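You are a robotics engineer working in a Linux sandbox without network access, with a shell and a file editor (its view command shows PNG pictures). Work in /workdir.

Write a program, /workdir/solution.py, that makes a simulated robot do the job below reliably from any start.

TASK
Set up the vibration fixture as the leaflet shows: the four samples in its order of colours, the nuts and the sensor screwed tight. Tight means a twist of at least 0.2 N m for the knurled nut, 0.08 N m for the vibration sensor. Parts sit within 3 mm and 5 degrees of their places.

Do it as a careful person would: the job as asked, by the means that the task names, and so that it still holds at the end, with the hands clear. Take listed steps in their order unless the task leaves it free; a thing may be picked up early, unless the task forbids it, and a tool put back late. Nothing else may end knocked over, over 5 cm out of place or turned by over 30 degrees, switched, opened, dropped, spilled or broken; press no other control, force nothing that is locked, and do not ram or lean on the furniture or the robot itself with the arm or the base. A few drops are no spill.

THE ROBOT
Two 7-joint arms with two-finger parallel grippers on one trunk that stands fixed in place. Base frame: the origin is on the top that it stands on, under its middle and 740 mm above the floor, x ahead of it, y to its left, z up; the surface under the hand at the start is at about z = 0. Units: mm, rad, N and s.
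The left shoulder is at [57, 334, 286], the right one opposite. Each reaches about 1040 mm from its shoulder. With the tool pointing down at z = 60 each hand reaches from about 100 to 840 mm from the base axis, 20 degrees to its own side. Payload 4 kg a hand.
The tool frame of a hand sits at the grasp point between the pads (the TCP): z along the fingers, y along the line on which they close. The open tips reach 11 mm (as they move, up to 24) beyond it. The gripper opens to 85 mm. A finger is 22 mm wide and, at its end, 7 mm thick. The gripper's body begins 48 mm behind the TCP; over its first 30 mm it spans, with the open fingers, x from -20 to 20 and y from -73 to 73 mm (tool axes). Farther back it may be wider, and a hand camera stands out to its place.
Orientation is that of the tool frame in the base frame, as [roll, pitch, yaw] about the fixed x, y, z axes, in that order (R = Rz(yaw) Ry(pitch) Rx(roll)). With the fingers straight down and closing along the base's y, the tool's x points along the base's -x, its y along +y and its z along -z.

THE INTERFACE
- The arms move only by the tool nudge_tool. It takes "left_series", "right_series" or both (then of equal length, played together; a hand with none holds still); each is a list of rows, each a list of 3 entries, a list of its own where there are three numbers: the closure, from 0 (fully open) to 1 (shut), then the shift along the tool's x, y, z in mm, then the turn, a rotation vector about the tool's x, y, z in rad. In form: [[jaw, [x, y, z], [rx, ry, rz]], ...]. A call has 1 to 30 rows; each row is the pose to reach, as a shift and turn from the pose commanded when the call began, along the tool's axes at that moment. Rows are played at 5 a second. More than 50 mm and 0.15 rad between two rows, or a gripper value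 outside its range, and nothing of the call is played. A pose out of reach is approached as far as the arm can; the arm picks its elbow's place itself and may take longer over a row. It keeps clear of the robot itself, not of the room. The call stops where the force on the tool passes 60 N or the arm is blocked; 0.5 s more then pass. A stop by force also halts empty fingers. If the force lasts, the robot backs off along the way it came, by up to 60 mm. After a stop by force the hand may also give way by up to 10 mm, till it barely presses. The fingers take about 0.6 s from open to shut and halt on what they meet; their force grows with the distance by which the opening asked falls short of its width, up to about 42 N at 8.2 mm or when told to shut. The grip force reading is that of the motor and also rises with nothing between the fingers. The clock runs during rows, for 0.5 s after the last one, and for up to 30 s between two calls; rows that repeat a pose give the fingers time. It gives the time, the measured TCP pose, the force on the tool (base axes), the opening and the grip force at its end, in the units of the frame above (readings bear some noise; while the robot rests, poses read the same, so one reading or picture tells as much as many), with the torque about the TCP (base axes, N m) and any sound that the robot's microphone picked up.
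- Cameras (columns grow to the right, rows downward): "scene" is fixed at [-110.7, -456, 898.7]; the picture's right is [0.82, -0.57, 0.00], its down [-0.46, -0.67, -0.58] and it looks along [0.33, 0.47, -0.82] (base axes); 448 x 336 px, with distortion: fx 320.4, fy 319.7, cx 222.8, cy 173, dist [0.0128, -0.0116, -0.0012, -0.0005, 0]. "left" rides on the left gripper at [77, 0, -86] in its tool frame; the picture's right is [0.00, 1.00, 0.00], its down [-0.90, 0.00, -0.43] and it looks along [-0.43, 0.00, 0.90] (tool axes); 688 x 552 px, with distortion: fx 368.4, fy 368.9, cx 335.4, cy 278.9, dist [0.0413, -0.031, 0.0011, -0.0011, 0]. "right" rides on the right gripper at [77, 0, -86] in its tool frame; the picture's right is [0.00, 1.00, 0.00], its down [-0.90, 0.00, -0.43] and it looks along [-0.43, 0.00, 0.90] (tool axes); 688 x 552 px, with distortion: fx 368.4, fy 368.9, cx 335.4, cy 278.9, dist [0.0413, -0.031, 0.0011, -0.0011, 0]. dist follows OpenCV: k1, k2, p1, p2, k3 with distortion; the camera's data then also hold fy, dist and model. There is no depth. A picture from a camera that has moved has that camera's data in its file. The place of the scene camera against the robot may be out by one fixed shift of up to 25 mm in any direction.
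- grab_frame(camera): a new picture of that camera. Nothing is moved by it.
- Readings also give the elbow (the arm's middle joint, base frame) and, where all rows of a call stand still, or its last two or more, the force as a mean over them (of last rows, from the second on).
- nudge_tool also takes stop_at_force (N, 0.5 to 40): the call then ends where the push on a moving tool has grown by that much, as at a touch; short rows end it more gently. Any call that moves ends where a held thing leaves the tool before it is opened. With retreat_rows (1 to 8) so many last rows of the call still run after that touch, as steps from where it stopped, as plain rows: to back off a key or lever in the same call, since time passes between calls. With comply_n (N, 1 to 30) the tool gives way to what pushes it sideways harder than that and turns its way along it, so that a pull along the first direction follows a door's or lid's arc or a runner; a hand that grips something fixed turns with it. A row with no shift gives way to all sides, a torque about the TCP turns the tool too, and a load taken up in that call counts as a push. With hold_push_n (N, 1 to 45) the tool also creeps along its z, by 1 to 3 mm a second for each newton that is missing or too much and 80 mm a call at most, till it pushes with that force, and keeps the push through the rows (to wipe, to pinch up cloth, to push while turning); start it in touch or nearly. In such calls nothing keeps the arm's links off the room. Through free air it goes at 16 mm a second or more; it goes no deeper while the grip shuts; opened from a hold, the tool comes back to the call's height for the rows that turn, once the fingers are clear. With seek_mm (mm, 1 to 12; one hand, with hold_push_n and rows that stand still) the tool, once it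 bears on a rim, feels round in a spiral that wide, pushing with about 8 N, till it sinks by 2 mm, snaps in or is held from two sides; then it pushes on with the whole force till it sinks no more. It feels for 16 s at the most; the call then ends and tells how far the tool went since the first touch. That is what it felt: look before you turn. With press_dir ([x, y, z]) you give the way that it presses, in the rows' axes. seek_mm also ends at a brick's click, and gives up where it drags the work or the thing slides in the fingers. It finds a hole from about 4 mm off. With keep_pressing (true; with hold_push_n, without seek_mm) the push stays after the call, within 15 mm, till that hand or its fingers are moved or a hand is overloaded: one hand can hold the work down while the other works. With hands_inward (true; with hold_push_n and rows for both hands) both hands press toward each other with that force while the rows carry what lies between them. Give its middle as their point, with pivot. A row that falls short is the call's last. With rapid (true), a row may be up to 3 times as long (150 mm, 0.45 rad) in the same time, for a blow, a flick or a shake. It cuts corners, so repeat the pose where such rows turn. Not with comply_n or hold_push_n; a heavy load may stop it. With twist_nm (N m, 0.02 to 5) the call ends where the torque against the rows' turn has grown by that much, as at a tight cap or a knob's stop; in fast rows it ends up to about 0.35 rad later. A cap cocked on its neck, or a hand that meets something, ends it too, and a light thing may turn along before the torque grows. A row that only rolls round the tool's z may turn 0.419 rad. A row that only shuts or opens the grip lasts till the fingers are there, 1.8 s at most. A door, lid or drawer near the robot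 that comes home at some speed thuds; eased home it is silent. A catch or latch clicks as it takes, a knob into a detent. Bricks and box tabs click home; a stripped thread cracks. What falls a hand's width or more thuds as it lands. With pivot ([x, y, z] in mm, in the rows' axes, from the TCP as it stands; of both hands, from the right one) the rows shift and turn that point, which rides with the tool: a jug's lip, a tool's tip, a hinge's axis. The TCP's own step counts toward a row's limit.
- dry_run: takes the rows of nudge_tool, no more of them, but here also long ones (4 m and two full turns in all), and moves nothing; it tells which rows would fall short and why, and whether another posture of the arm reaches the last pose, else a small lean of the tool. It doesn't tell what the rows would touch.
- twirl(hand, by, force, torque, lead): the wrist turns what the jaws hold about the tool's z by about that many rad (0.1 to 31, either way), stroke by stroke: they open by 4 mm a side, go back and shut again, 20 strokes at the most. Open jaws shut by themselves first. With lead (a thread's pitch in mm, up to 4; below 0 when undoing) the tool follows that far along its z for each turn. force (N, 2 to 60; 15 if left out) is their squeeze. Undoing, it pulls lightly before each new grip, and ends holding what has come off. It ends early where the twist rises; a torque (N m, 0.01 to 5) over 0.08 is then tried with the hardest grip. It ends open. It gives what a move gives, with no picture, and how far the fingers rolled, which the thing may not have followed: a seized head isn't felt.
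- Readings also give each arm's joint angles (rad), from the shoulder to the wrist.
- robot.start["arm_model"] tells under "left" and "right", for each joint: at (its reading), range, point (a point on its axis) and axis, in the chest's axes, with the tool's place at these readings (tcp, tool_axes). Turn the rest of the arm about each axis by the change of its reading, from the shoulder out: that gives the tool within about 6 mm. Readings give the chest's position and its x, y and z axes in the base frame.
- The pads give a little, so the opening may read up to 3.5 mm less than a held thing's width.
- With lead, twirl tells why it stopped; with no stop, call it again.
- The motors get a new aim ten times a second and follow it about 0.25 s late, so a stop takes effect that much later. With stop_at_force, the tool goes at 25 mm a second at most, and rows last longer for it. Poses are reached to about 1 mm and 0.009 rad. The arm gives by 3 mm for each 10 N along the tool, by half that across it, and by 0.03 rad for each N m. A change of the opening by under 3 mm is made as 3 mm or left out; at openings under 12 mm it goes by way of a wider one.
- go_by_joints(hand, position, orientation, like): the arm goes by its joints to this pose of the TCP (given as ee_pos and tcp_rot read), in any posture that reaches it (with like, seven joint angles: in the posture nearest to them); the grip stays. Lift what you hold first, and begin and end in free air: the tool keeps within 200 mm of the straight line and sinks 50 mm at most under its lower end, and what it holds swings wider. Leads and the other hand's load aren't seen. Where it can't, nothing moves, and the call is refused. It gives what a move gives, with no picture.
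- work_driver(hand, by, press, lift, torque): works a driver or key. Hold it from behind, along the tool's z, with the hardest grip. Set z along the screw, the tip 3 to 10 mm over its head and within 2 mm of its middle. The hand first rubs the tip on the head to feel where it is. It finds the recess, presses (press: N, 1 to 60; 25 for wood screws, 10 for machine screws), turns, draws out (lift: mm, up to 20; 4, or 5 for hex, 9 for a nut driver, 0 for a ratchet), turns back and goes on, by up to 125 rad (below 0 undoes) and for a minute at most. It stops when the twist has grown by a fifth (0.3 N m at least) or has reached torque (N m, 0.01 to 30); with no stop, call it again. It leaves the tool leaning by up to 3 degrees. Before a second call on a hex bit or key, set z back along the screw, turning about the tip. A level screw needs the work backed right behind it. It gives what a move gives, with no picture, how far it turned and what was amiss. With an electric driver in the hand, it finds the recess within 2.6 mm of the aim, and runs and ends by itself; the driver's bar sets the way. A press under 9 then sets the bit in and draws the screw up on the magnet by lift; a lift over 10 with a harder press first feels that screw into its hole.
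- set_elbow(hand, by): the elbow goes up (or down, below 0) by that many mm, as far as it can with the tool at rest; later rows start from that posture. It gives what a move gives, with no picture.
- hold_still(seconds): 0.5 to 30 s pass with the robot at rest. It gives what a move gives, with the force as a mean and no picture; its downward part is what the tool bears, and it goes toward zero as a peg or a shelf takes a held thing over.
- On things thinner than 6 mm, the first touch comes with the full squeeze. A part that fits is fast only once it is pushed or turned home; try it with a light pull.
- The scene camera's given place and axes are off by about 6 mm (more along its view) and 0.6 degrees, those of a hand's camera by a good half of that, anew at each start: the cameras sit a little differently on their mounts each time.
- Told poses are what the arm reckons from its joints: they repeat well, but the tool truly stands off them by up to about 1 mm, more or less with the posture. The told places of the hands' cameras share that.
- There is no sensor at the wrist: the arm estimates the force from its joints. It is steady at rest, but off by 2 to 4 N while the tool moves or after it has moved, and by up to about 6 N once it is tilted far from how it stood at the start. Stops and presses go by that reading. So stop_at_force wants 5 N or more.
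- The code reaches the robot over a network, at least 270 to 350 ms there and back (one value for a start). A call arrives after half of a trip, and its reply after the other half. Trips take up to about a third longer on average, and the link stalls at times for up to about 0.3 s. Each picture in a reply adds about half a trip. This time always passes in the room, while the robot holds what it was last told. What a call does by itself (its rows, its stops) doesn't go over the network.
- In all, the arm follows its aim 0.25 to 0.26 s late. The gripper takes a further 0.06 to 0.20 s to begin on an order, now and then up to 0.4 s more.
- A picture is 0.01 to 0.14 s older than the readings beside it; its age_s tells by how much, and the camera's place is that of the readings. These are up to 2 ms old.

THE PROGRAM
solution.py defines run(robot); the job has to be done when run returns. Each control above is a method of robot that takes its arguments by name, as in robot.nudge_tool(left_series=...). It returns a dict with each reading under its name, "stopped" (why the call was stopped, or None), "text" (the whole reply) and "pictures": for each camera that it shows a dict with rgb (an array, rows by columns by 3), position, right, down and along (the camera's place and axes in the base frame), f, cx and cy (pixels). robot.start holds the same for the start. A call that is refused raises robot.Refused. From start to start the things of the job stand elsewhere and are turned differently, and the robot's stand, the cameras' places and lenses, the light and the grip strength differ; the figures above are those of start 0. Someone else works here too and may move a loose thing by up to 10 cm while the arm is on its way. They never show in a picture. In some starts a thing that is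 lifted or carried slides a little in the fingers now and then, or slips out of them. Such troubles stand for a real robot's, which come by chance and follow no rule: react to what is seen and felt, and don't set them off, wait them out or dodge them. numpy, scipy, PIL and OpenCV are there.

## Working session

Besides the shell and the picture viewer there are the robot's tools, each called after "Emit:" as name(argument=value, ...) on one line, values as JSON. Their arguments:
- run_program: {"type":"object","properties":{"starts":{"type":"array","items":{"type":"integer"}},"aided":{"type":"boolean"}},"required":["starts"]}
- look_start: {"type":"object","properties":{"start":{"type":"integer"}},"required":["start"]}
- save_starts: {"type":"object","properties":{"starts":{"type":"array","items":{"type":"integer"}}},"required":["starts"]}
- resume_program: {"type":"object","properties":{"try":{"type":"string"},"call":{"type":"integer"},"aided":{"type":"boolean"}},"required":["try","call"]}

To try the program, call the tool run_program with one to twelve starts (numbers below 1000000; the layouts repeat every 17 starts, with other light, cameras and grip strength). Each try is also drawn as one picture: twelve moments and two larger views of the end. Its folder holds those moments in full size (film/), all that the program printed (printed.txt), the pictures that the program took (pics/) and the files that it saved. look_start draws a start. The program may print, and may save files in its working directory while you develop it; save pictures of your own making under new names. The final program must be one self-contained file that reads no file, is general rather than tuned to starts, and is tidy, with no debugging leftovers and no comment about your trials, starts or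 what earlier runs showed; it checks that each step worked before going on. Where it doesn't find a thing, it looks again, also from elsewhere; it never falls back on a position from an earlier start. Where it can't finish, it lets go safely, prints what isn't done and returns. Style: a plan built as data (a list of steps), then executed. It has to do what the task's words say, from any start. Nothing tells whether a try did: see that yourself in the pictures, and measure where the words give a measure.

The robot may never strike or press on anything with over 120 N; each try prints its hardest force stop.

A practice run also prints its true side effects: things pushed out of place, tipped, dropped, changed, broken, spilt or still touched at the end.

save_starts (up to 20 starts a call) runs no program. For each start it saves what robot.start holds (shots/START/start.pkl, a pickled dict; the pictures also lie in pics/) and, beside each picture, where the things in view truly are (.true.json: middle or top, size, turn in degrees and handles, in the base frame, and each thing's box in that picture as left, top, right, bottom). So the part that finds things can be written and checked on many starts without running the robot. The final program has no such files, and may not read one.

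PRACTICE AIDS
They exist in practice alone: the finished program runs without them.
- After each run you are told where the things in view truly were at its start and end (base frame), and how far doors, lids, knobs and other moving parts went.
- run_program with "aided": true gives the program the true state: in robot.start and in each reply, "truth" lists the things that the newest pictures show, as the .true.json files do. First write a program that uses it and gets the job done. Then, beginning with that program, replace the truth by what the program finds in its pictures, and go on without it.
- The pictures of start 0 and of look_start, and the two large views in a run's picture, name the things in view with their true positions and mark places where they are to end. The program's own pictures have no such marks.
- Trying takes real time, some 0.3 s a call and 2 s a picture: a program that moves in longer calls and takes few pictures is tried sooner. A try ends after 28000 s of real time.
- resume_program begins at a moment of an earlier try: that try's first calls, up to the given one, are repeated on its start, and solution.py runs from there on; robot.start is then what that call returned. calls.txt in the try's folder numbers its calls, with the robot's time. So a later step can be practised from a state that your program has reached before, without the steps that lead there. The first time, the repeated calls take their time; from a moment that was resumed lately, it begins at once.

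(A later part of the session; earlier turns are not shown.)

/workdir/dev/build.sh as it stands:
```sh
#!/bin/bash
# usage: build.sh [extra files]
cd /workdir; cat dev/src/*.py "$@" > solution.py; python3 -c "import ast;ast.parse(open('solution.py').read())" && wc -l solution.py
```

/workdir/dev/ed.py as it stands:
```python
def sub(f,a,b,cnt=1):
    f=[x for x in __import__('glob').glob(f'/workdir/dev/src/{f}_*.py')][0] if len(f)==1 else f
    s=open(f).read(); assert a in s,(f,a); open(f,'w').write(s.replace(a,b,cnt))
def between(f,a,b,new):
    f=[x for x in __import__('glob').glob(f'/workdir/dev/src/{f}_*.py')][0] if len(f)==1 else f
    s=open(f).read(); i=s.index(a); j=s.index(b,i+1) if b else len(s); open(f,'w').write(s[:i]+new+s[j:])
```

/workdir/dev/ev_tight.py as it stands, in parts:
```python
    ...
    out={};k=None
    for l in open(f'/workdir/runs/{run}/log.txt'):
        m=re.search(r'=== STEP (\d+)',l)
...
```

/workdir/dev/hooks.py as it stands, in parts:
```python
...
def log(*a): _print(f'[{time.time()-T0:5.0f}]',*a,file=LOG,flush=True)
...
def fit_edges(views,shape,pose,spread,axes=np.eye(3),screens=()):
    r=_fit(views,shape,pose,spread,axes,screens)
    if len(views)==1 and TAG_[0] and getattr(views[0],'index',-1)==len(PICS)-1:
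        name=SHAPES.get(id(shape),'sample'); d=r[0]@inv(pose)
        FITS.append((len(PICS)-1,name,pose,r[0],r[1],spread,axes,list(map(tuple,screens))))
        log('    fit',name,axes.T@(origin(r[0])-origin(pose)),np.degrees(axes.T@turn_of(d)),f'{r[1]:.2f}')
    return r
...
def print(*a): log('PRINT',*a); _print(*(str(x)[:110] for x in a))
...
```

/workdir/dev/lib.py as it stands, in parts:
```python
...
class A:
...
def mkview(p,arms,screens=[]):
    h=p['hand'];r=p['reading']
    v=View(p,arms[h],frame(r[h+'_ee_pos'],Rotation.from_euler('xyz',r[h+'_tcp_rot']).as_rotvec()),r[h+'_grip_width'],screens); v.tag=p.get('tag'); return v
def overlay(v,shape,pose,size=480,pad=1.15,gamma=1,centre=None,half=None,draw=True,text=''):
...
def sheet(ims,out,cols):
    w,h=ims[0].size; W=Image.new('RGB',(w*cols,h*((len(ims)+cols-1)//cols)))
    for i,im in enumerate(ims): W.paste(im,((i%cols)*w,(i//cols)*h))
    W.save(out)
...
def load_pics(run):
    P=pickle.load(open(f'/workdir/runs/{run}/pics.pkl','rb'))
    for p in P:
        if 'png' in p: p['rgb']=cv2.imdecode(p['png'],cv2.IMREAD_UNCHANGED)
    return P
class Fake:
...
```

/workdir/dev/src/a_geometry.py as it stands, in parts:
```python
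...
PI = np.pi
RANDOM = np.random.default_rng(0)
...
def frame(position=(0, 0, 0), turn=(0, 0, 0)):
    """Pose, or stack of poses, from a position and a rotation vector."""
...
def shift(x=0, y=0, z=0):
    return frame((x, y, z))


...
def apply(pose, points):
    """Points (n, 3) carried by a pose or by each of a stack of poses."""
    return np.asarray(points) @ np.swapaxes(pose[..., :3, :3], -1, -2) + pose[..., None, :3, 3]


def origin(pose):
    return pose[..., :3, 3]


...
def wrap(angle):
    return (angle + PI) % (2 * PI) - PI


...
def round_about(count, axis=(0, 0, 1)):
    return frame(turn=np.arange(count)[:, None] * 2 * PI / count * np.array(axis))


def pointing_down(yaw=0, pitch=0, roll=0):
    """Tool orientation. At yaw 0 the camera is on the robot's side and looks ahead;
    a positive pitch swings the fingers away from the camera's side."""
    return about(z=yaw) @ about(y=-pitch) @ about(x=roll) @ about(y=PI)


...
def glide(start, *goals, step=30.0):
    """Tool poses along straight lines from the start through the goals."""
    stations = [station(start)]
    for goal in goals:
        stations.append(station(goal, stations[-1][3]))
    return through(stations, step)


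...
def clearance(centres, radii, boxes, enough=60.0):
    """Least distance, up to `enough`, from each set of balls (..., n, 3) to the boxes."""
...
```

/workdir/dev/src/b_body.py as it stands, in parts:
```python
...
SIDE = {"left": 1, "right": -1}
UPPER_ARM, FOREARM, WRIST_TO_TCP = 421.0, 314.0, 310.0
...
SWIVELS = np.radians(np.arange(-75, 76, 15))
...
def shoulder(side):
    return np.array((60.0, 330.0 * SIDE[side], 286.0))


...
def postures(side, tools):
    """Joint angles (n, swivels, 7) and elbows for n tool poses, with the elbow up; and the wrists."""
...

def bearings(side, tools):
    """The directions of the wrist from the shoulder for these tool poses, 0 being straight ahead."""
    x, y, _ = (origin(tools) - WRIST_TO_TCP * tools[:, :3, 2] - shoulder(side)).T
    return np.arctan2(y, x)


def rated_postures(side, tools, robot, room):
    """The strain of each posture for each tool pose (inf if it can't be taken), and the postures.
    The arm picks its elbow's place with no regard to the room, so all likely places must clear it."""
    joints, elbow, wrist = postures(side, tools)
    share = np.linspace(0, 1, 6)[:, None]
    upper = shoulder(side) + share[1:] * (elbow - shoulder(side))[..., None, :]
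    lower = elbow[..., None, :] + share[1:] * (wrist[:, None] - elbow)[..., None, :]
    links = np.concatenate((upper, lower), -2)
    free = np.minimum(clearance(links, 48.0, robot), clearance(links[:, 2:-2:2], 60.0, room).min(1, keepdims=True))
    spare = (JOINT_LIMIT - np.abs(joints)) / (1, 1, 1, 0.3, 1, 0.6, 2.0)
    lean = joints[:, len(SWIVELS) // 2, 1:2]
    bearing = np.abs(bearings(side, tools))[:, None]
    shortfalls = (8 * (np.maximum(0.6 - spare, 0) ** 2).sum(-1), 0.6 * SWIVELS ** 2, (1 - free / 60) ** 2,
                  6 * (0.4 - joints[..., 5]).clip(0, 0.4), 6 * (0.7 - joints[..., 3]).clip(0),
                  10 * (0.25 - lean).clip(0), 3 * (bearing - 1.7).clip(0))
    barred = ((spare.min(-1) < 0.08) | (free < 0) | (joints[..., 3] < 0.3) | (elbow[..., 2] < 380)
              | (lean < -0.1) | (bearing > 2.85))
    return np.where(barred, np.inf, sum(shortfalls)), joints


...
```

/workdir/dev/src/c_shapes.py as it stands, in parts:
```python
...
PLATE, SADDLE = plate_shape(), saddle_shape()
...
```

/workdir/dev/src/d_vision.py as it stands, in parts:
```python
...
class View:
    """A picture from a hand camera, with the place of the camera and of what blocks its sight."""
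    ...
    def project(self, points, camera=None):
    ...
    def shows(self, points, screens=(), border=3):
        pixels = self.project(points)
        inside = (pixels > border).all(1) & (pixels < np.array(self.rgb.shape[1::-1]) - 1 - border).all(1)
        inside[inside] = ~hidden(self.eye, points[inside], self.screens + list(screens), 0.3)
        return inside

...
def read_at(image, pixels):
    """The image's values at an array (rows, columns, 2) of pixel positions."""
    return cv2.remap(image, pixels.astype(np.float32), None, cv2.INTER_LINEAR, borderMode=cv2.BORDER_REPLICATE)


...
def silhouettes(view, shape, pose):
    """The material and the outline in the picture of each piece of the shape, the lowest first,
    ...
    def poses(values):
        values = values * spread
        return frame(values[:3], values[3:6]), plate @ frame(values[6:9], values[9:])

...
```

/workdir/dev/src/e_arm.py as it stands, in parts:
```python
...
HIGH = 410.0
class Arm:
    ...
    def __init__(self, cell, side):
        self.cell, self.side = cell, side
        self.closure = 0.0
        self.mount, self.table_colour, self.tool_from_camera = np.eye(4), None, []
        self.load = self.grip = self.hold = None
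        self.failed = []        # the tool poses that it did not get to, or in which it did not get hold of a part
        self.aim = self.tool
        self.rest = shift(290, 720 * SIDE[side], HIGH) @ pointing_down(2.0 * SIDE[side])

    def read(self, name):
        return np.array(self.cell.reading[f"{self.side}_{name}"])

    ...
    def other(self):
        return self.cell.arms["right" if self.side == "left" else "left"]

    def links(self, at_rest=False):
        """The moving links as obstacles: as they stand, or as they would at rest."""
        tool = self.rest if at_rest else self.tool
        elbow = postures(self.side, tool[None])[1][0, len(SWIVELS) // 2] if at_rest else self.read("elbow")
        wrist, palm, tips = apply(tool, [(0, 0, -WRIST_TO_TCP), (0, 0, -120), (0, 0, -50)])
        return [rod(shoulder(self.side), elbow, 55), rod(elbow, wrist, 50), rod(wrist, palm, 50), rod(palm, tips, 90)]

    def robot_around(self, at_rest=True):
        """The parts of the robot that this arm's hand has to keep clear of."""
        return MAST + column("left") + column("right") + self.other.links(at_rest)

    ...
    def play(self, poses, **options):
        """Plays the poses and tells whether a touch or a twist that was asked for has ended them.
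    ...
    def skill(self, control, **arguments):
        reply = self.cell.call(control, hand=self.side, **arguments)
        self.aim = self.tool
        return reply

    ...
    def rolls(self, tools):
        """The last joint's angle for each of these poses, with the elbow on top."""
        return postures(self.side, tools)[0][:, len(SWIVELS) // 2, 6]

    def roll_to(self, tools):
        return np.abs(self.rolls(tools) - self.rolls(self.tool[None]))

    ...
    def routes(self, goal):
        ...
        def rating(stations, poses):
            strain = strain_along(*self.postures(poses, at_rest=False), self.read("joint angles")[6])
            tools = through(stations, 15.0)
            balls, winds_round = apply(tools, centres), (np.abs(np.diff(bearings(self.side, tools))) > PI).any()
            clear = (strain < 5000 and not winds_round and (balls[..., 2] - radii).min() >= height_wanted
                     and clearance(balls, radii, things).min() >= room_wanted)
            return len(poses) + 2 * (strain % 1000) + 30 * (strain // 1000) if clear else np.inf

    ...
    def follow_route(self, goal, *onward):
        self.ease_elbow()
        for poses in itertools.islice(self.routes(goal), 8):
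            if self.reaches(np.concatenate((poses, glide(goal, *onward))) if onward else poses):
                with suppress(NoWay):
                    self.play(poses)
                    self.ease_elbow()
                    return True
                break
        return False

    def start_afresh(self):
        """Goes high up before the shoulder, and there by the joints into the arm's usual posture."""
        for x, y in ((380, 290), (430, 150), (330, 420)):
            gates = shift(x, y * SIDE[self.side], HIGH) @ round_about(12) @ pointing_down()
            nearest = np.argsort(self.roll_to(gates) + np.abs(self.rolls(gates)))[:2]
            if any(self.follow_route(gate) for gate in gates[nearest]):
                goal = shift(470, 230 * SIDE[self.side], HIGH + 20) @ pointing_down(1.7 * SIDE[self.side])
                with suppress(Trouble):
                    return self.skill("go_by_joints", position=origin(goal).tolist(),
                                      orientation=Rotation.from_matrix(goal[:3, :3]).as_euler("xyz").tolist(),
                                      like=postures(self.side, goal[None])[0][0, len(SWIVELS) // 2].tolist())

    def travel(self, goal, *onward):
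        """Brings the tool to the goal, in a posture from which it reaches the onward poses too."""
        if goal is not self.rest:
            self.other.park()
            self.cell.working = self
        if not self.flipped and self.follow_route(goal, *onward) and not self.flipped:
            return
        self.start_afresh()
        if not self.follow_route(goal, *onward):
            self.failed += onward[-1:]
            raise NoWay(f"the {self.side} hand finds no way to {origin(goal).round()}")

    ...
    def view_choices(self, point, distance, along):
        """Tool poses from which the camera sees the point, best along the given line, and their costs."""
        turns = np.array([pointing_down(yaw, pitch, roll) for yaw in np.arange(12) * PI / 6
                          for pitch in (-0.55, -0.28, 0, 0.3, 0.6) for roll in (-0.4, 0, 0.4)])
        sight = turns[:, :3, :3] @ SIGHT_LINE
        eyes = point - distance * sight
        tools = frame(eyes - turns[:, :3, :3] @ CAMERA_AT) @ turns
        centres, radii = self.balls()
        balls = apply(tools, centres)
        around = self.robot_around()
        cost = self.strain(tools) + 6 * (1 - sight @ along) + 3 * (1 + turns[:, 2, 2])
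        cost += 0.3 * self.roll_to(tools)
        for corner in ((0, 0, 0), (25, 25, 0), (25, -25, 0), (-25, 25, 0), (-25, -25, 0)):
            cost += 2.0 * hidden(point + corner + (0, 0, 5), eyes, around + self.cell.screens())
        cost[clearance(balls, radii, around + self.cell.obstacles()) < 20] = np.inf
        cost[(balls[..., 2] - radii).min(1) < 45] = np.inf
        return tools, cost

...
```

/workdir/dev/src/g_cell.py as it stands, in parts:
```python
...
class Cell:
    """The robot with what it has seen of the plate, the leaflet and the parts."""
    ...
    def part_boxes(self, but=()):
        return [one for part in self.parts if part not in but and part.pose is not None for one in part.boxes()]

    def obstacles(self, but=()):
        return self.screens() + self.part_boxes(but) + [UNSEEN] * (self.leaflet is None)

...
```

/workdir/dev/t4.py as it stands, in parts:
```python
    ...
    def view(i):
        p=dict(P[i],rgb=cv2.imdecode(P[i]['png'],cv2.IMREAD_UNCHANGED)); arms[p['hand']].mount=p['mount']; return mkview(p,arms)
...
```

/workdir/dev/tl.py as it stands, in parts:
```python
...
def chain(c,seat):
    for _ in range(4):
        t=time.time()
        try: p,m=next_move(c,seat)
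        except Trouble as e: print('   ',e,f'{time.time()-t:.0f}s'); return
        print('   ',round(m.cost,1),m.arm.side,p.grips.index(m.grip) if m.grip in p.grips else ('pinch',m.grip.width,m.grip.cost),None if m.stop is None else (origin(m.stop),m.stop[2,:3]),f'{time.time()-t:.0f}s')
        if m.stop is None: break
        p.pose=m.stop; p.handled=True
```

```bash
cd /workdir; cat > dev/t.py <<'EOF'
exec(open('dev/ed.py').read())
between('b','def bearings(','def rated_postures','''def bearings(tools, centre):
    """The directions of the wrist from a point for these tool poses, 0 being straight ahead."""
    x, y, _ = (origin(tools) - WRIST_TO_TCP * tools[:, :3, 2] - centre).T
    return np.arctan2(y, x)


def winds_round(side, tools):
    """Whether this way takes the wrist round behind its shoulder, or round behind the mast to the other side."""
    angles = bearings(tools, shoulder(side)), wrap(bearings(tools, (-100, 0, 0)) - 0.5 * SIDE[side])
    return (np.abs(np.diff(angles)) > PI).any()


''')
sub('b','np.abs(bearings(side, tools))','np.abs(bearings(tools, shoulder(side)))')
sub('e','''            balls, winds_round = apply(tools, centres), (np.abs(np.diff(bearings(self.side, tools))) > PI).any()
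            clear = (strain < 5000 and not winds_round and (balls[..., 2] - radii).min() >= height_wanted
                     and clearance(balls, radii, things).min() >= room_wanted)
''','''            balls = apply(tools, centres)
            clear = (strain < 5000 and (balls[..., 2] - radii).min() >= height_wanted
                     and not winds_round(self.side, tools) and clearance(balls, radii, things).min() >= room_wanted)
''')
sub('e','''                with suppress(NoWay):
                    self.play(poses)
''','''                self.way_back = [*poses[::-1], self.aim]
                with suppress(NoWay):
                    self.play(poses)
''')
between('e','    def start_afresh(','    def travel(','''    def turn_back(self):
        """Goes back along the last route, as far as that is clear."""
        centres, radii = self.balls()
        poses, self.way_back = glide(self.aim, self.aim, *self.way_back, step=45.0), []
        balls = apply(poses, centres)
        room = clearance(balls, radii, self.cell.obstacles() + self.robot_around(at_rest=False))
        with suppress(NoWay):
            self.play(poses[np.minimum.accumulate(np.minimum(room, (balls[..., 2] - radii).min(1))) > 5])

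    def go_to_gate(self):
        """Goes high up before the shoulder, where the arm is free to change its posture."""
        for x, y in ((380, 290), (430, 150), (330, 420)):
            gates = shift(x, y * SIDE[self.side], HIGH) @ round_about(12) @ pointing_down()
            nearest = np.argsort(self.roll_to(gates) + np.abs(self.rolls(gates)))[:2]
            if any(self.follow_route(gate) for gate in gates[nearest]):
                return True
        return False

    def start_afresh(self):
        """Brings the arm by its joints into its usual posture."""
        if not self.go_to_gate():
            self.turn_back()
            if not self.go_to_gate():
                return
        goal = shift(470, 230 * SIDE[self.side], HIGH + 20) @ pointing_down(1.7 * SIDE[self.side])
        self.way_back = []
        with suppress(Trouble):
            self.skill("go_by_joints", position=origin(goal).tolist(),
                       orientation=Rotation.from_matrix(goal[:3, :3]).as_euler("xyz").tolist(),
                       like=postures(self.side, goal[None])[0][0, len(SWIVELS) // 2].tolist())

''')
sub('e','''        self.aim = self.tool
        self.rest''','''        self.aim, self.way_back = self.tool, []
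        self.rest''')
EOF
python3 dev/t.py; dev/build.sh; python3 dev/lint.py
cat > dev/t2.py <<'EOF'
exec(open('dev/lib.py').read())
P=[(470,-230,430),(261,-160,295),(-250,-51,292),(-108,190,330),(-55,277,344)]
T=np.array([shift(*p)@pointing_down() for p in P]); W=glide(T[0],*T[1:],step=15)
print(winds_round('right',W),winds_round('right',glide(T[0],*T[1:3],step=15)),winds_round('right',glide(T[0],shift(200,100,340)@pointing_down(),T[-1],step=15)))
T2=T.copy(); T2[:,1,3]*=-1; print(winds_round('left',glide(T2[0],*T2[1:],step=15)),winds_round('left',glide(T2[0],*T2[1:3],step=15)), len(glide(T[0],T[0])))
EOF
python3 dev/t2.py
for r in 1 3 4; do grep -h "DROPPED\|AFTER\|PRINT" runs/025_start$r/log.txt | cut -c9-200; echo; done
```

```text
2143 solution.py
used once: ['__post_init__']
undefined: set()
long: [] blank runs: 0
True False False
True False 1
DROPPED bar [-23.15 -43.73  94.55]
AFTER bar [([-30.0, -40.0, 38.0], 0, -77.0), ([33.0, 0.0, 38.0], 0, -90.0)]
DROPPED nut [  3.89  64.69 106.93]
AFTER nut [([-158.0, -399.0, -10.0], 0, -98.0), ([-164.0, -308.0, -10.0], 0, -113.0), ([25.0, 137.0, -10.0], 180, 53.0), ([-154.0, -160.0, -10.0], 0, -84.0)]
DROPPED nut [-37.96  87.86  81.83]
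AFTER nut []
DROPPED nut [ -4.55 -95.33 103.44]
AFTER nut []
DROPPED block [-33.48  36.43  85.06]
AFTER block []
DROPPED sensor [-85.09  47.22  87.3 ]
AFTER sensor []

DROPPED blue sample [-35.98  50.18  85.08]
AFTER blue sample [([-31.0, 21.0, 29.0], 135, -90.0)]
DROPPED white sample [  2.57 -32.39  72.42]
AFTER white sample [([0.0, -21.0, 23.0], 67, 90.0)]
DROPPED green sample [ 21.91 -41.76  84.98]
AFTER green sample [([21.0, -63.0, 29.0], 90, -1.0)]
DROPPED bar [ 17.31 -41.14 106.48]
AFTER bar [([-61.0, 311.0, -11.0], 0, -8.0), ([-8.0, -39.0, 47.0], 99, 77.0)]
DROPPED nut [16.89 61.48 96.77]
AFTER nut [([123.0, -114.0, -10.0], 0, 10.0), ([26.0, -201.0, -10.0], 0, 20.0), ([66.0, -261.0, -10.0], 0, -106.0), ([-19.0, 505.0, -4.0], 90, -62.0)]
DROPPED tag [-93.31 -28.27 100.02]
AFTER tag [([-151.0, 45.0, -15.0], 90, 4.0)]

DROPPED saddle [-67.59  16.34 106.43]
AFTER saddle [([32.0, 1.0, 10.0], 0, 90.0), ([-63.0, 22.0, 10.0], 0, 93.0)]
DROPPED red sample [ 1.9  54.22 86.35]
AFTER red sample [([-2.0, 69.0, 18.0], 83, 17.0)]
DROPPED blue sample [ 0.94 19.6  78.19]
AFTER blue sample [([-4.0, 19.0, 25.0], 86, -123.0)]
DROPPED block [-44.19  47.61  85.04]
AFTER block [([-44.0, 66.0, 24.0], 34, -71.0)]
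DROPPED sensor [-80.19  44.69  72.98]
AFTER sensor [([-71.0, 37.0, 28.0], 45, 26.0)]
DROPPED tag [-76.64 -40.53 100.04]
AFTER tag [([-143.0, 11.0, -16.0], 90, 173.0)]
```

```bash
cd /workdir; cat > dev/t3.py <<'EOF'
exec(open('dev/lib.py').read())
ims=[]
for run in ('025_start1','025_start3','025_start4'):
    P=load_pics(run); d=pickle.load(open(f'runs/{run}/cell.pkl','rb'))
    for j in range(6):
        ps=[p for p in P if p['tag'].startswith(f'view {j}')]
        p=ps[0]; a=A(p['hand']); a.mount=p['mount']; v=mkview(p,{p['hand']:a})
        ims.append(overlay(v,PLATE,d['plate'],size=330,pad=1.1,draw=False,text=run[-1]+' '+p['tag']))
sheet(ims,'dev/m1.png',6)
EOF
python3 dev/t3.py
```

```text
(no output)
```

View /workdir/dev/m1.png

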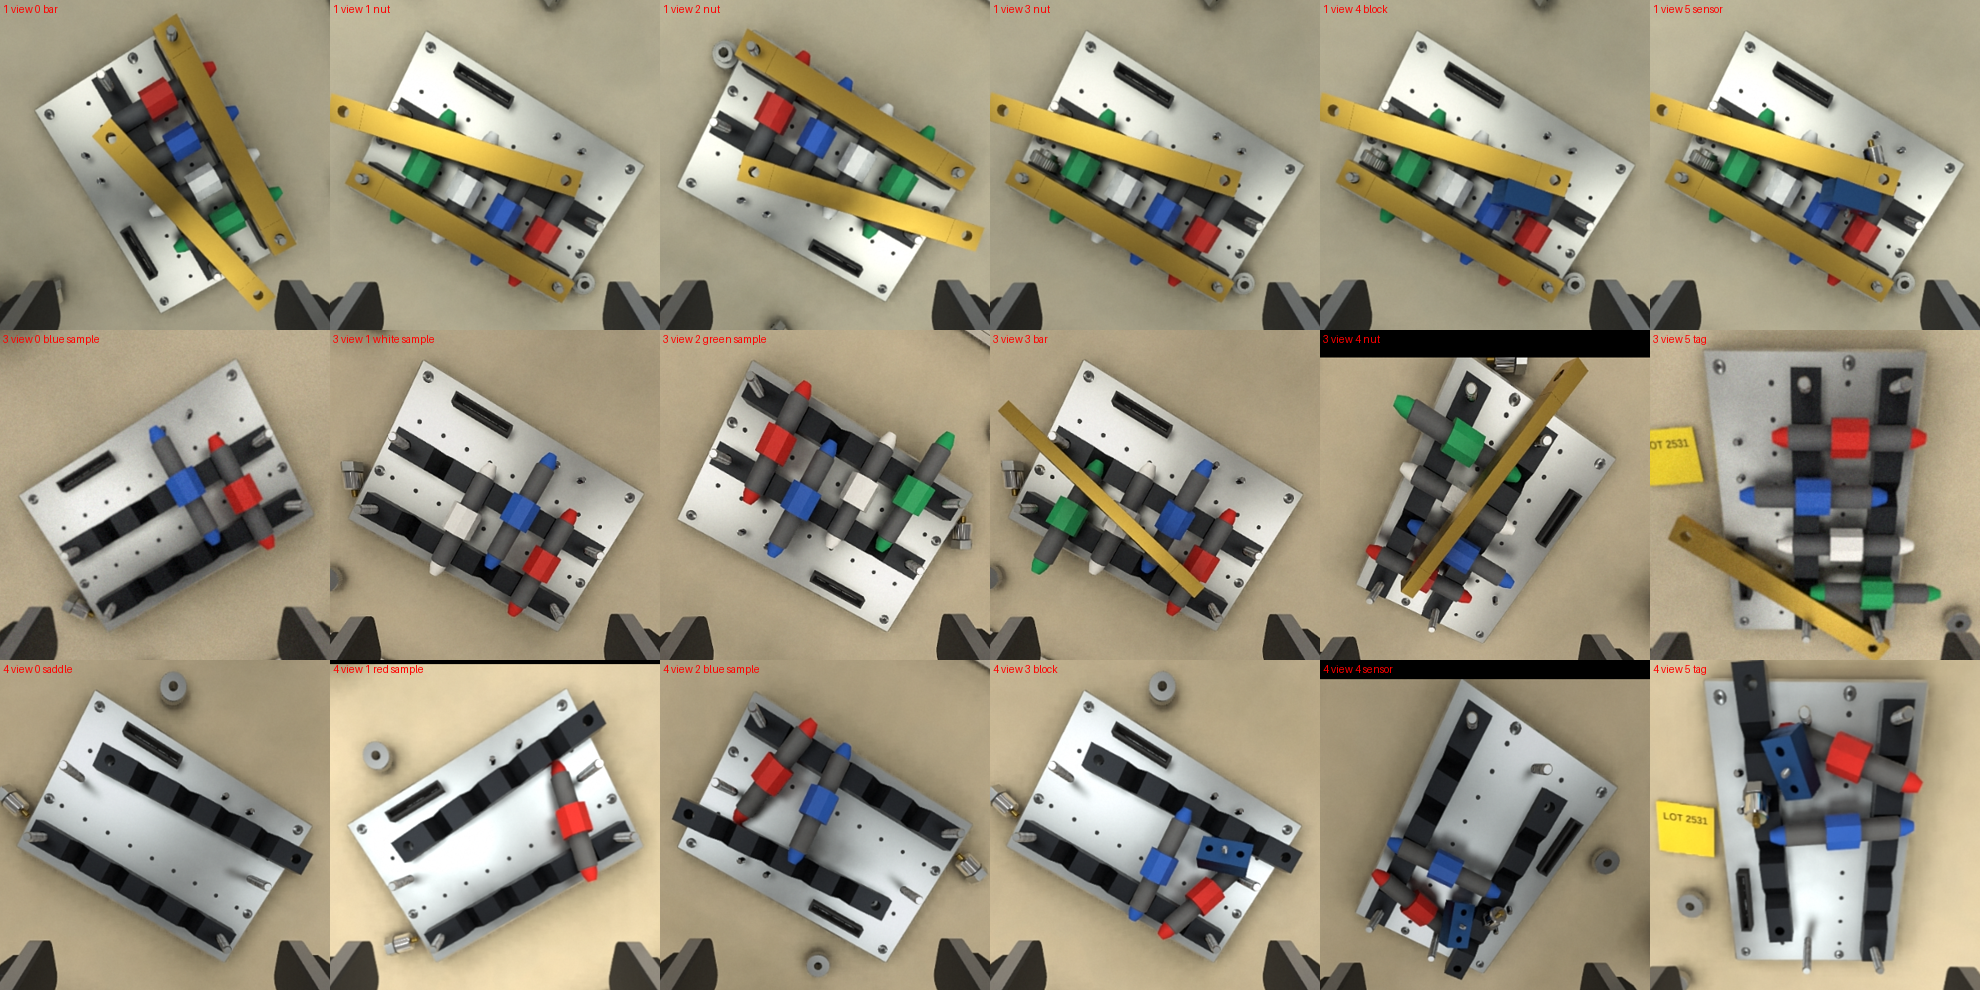

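```bash
cd /workdir; cat > dev/heap.py <<'EOF'
def unexplained(view, look, known):
    """An image that is positive where the picture may show a stray part of this material, negative where it does
    not, and 0 where known things (shapes and poses) look the same."""
    alike, outlines = (np.zeros(view.rgb.shape[:2], np.uint8) for _ in range(2))
    for shape, pose in known:
        for material, outline in silhouettes(view, shape, pose)[0]:
            if material == look or {material, look} <= set(GREYS):
                cv2.fillConvexPoly(alike, np.rint(outline).astype(np.int32), 1)
        for pixel in view.project(apply(pose, shape.outline(apply(inv(pose), [view.eye])[0])[0])):
            cv2.circle(outlines, tuple(np.rint(pixel).astype(int).tolist()), 4, 1, -1)
    alike = cv2.dilate(alike, np.ones((5, 5)))
    shown = cv2.dilate(view.material(look), np.ones((3, 3)))
    if look not in GREYS:
        return np.where(alike, shown - 1, 2 * shown - 1)
    lightness = view.tones.mean(2)
    edges = (np.abs(lightness - cv2.GaussianBlur(lightness, (0, 0), 2)) > 0.02) & (outlines == 0)
    busy = (cv2.GaussianBlur(np.float32(edges), (0, 0), 4) / 0.25).clip(max=1)
    return 2 * shown * np.where(alike, busy, 1) - 1
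GREYS=("grey","steel","white")
EOF
cat > dev/heap_lib.py <<'EOF'
exec(open('dev/lib.py').read())
import os
if 'unexplained' not in globals(): exec(open('dev/heap.py').read())
def cases(runs):
    for run in runs:
        P=load_pics(run); ST=pickle.load(open(f'runs/{run}/states.pkl','rb'))
        for j in range(6):
            ps=[p for p in P if p['tag'].startswith(f'view {j}')][:5]
            if not ps or 100+j not in ST: continue
            S=ST[100+j]; c=Cell(Fake(ps[0]['reading'])); c.plate,c.leaflet,c.holder=S['plate'],S['leaflet'],S['holder']
            for h,a in c.arms.items(): a.mount,a.table_colour,a.closure=S['arms'][h]
            for p,(p.pose,p.last_seen,p.handled,p.fitted,bare) in zip(c.parts,S['parts']):
                if bare: p.seen_as=p.shape
            V=[]
            for p in ps:
                c.reading=p['reading']; a=c.arms[p['hand']]
                V.append(View(p,a,a.tool,a.opening,a.robot_around(at_rest=False)+a.links()[:2]))
            name=ps[0]['tag'].split(' ',2)[2]
            yield run,j,c,V,next(p for p in c.parts if p.name==name and p.pose is None)
EOF
cat > dev/t3.py <<'EOF'
exec(open('dev/heap_lib.py').read())
ims=[]
for run,j,c,V,part in cases(['025_start1','025_start3','025_start4']):
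    if (run[-1],j) in (('1',5),('3',1),('4',4)):
        known=[(PLATE,c.plate)]+[(p.seen_as,p.pose) for p in c.parts if p.pose is not None]
        for v in (V[0],V[3]):
            e=unexplained(v,part.look,known); rgb=v.rgb.copy()
            rgb=(rgb*0.6+np.dstack([e.clip(0),0*e,e.clip(0)])*100).astype(np.uint8)
            ims.append(Image.fromarray(rgb))
sheet(ims[::2]+ims[1::2],'dev/m1.png',3)
EOF
python3 dev/t3.py
```

```text
(no output)
```

View /workdir/dev/m1.png

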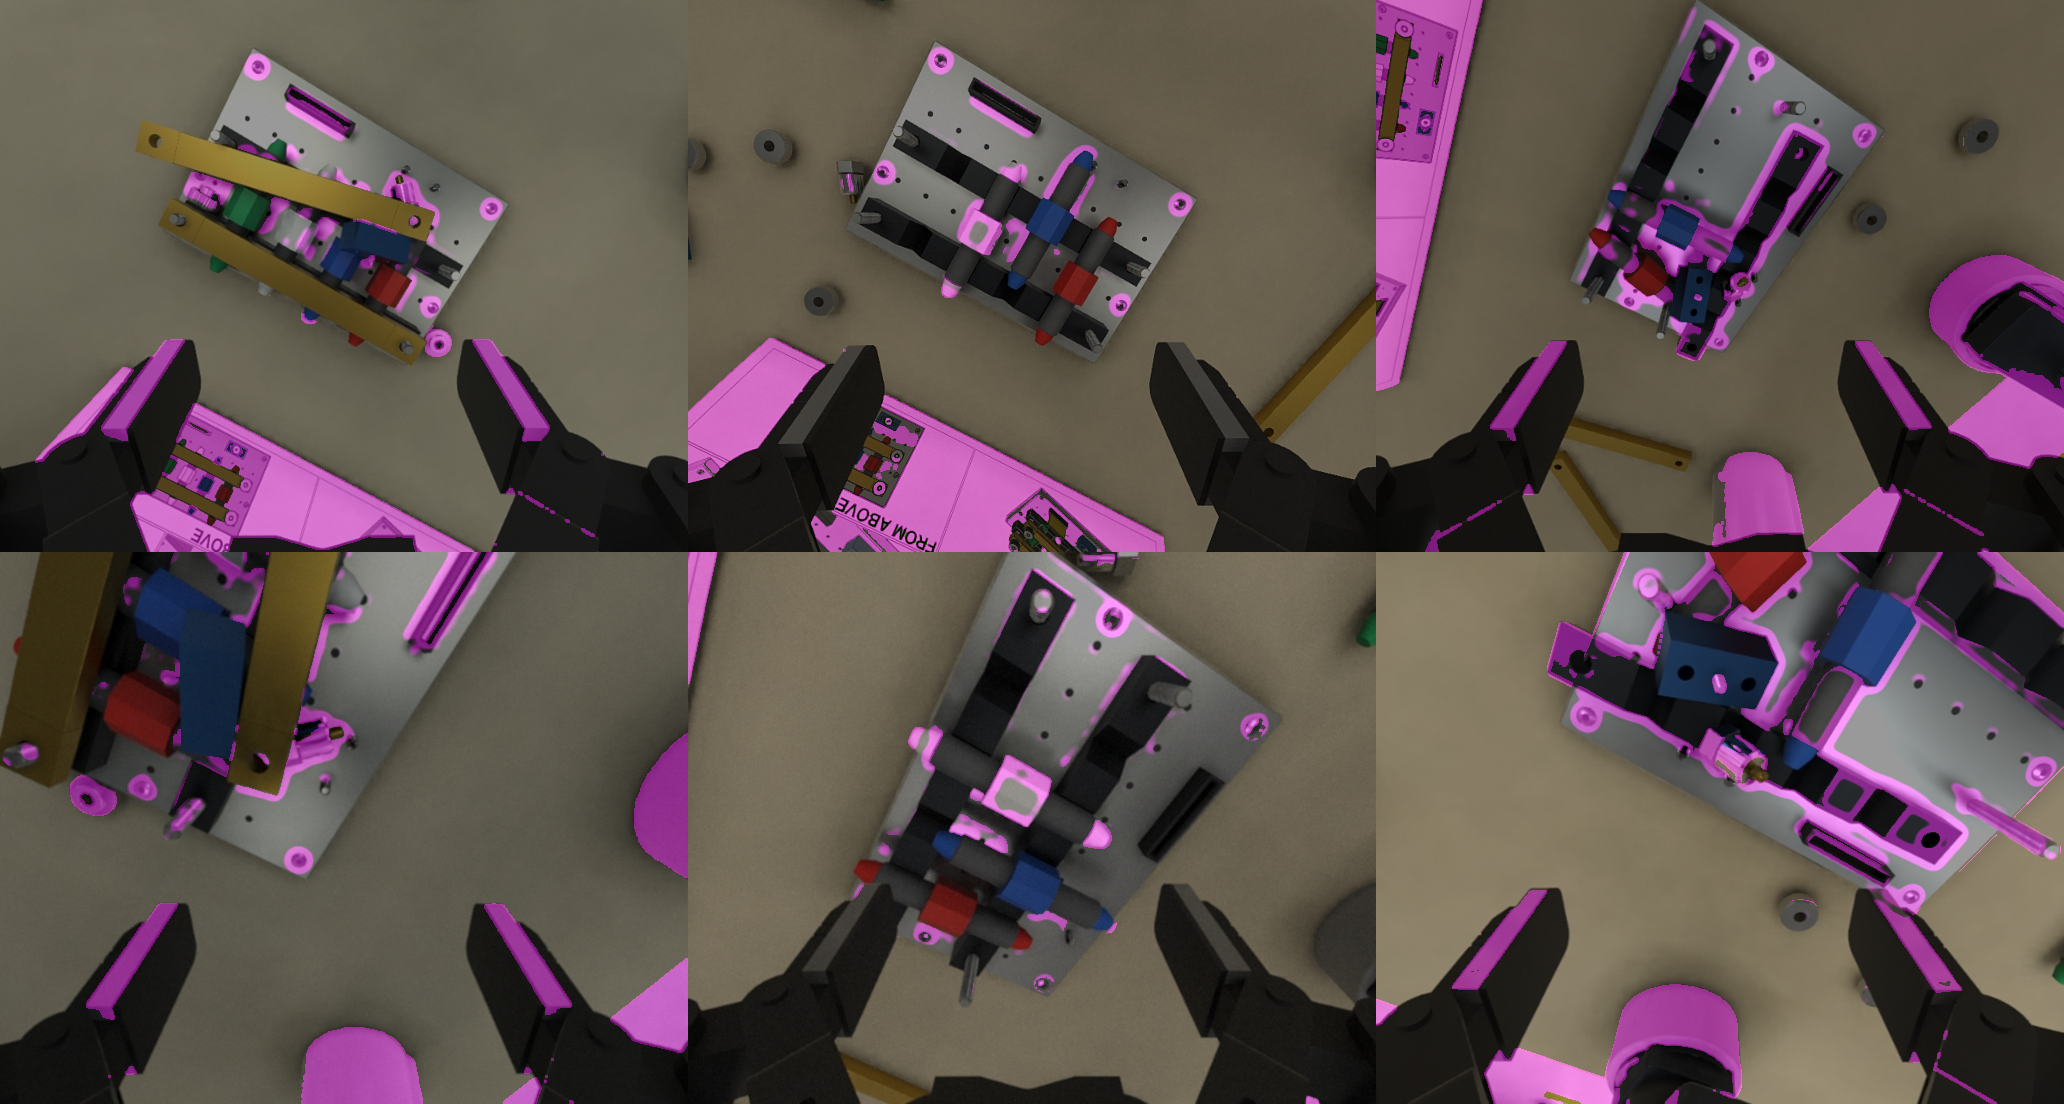

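```bash
cd /workdir; cat >> dev/heap.py <<'EOF'
from scipy.ndimage import map_coordinates
def stray_poses(views, part, centre, known, screens):
    """The poses near the centre, in whatever way it may lie, in which the part best fills what is unexplained."""
    grid = np.moveaxis(np.mgrid[-200:200:4, -200:200:4, 0:112:4], 0, -1)
    points, field = grid.reshape(-1, 3) + centre * (1, 1, 0), 0.0
    for view in views:
        signs = read_at(unexplained(view, part.look, known), view.project(points).reshape(len(grid), -1, 2)).ravel()
        field += view.shows(points, screens) * np.minimum(signs, 2 * signs) / len(views)
    inner = np.vstack([RANDOM.dirichlet(np.full(len(solid.points), 1.5 / len(solid.points)), 30) @ solid.points
                       for solid in part.shape.solids if solid.look == part.look])

    def filling(poses):
        places = np.moveaxis(apply(poses, inner) - points[0], -1, 0) / 4
        return map_coordinates(field.reshape(grid.shape[:3]), places, order=1, cval=-1).mean(-1)

    count = 20000
    places = RANDOM.choice(points[np.argsort(-field)[:1500]], count)
    poses = (frame(turn=RANDOM.normal(0, 0.25, (count, 3))) @ frame(turn=RANDOM.uniform(-PI, PI, (count, 1)) * (0, 0, 1))
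             @ RANDOM.choice(part.rests, count))
    poses[:, :3, 3] = places
    poses = poses[np.argsort(-filling(poses))[:200]]
    for scatter in (8, 8, 5, 5, 3, 3, 2, 1):
        steps = RANDOM.normal(0, scatter, (len(poses), 25, 6)) * (np.arange(25) > 0)[:, None]
        steps = steps.reshape(-1, 6)
        tried = poses[:, None] @ frame(steps[:, :3], steps[:, 3:] / max(part.shape.radius, 50)).reshape(-1, 25, 4, 4)
        poses = tried[np.arange(len(poses)), filling(tried).argmax(1)]
    return poses[np.argsort(-filling(poses))], filling
def stray(cell, views, part, centre):
    known = [(PLATE, cell.plate), *((other.seen_as, other.pose) for other in cell.parts if other.pose is not None)]
    screens = cell.screens() + cell.part_boxes()
    poses, filling = stray_poses(views, part, centre, known, screens)
    turn = min(4 / part.shape.radius, 0.2)
    def fitted(pose):
        pose, support = fit_edges(views, part.shape, pose, (3, 3, 3, turn, turn, turn), screens=screens)
        return support + 0.5 * filling(pose[None])[0], support, pose
    found = [fitted(pose) for pose in poses[:120:2]]
    for count in (10, 3):
        found = [fitted(one[2]) for one in sorted(found, key=lambda one: -one[0])[:count]]
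    return max(found, key=lambda one: one[0]), poses[0], filling(poses[:1])[0]
EOF
cat > dev/t3.py <<'EOF'
exec(open('dev/heap_lib.py').read())
ims=[]; got={}
DROP={}
for run in sys.argv[1:]:
    L=[l for l in open(f'runs/{run}/log.txt') if 'DROPPED' in l]
    for j,l in enumerate(L): DROP[run,j]=np.array(l[l.rindex('[')+1:l.rindex(']')].split(),float)
for run,j,c,V,part in cases(sys.argv[1:]):
    for (r,jj),(i,pose) in got.items():
        if r==run: c.parts[i].pose=pose; c.parts[i].seen_as=c.parts[i].shape
    part=next(p for p in c.parts if p.name==part.name and p.pose is None)
    t=time.time(); centre=apply(c.plate,[DROP[run,j]])[0]
    (s,sup,pose),p0,f0=stray(c,[V[k] for k in (0,1,2,3)],part,centre)
    print(run,j,part.name,f'score {s:.2f} sup {sup:.2f} fill {2*(s-sup):.2f} best fill {f0:.2f}',apply(inv(c.plate),[origin(pose)])[0].round(),f'{time.time()-t:.0f}s',flush=True)
    if sup>0.45: got[run,j]=(c.parts.index(part),pose)
    v=min(V,key=lambda v:norm(v.eye-origin(pose))+1000*(v.shows(apply(pose,part.shape.skin)).mean()<0.9))
    ims.append(overlay(v,part.shape,pose,size=330,pad=1.3,text=f'{run[-1]} {j} {part.name} {sup:.2f}'))
sheet(ims,'dev/m1.png',6)
EOF
python3 dev/t3.py 025_start1 025_start3 025_start4
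```

```text
025_start1 0 bar score 1.41 sup 0.98 fill 0.85 best fill 0.95 [-30. -40.  37.] 5s
025_start1 1 nut score 0.96 sup 0.64 fill 0.63 best fill 0.68 [ 27. 135. -11.] 3s
025_start1 2 nut score 0.60 sup 0.46 fill 0.29 best fill 0.65 [-7. -2.  5.] 3s
025_start1 3 nut score 0.98 sup 0.56 fill 0.84 best fill 0.96 [ 14. -99.  17.] 3s
025_start1 4 block score 1.16 sup 0.81 fill 0.71 best fill 0.90 [-23.  36.  42.] 4s
025_start1 5 sensor score 0.89 sup 0.73 fill 0.33 best fill 0.65 [-67.  39.   8.] 3s
025_start3 0 blue sample score 1.10 sup 0.77 fill 0.66 best fill 0.68 [-30.  22.  31.] 4s
025_start3 1 white sample score 1.04 sup 0.87 fill 0.34 best fill 0.70 [  1. -20.  23.] 4s
025_start3 2 green sample score 1.21 sup 0.90 fill 0.62 best fill 0.71 [ 22. -62.  29.] 4s
025_start3 3 bar score 1.39 sup 0.95 fill 0.87 best fill 0.92 [ -6. -38.  46.] 5s
025_start3 4 nut score 0.90 sup 0.41 fill 0.97 best fill 1.00 [179.   7.  -0.] 3s
025_start3 5 tag score 0.86 sup 0.41 fill 0.90 best fill 1.00 [-143.   49.    0.] 4s
025_start4 0 saddle score 1.34 sup 0.89 fill 0.90 best fill 0.97 [-63.  21.  10.] 5s
025_start4 1 red sample score 1.05 sup 0.77 fill 0.57 best fill 0.68 [-0. 68. 17.] 4s
025_start4 2 blue sample score 1.31 sup 0.94 fill 0.73 best fill 0.81 [-4. 18. 25.] 4s
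025_start4 3 block score 1.20 sup 0.84 fill 0.72 best fill 0.95 [-42.  66.  21.] 4s
025_start4 4 sensor score 0.67 sup 0.36 fill 0.63 best fill 0.71 [-78. -39.  11.] 4s
025_start4 5 tag score 1.08 sup 0.97 fill 0.21 best fill 0.91 [-142.   10.  -17.] 4s
```

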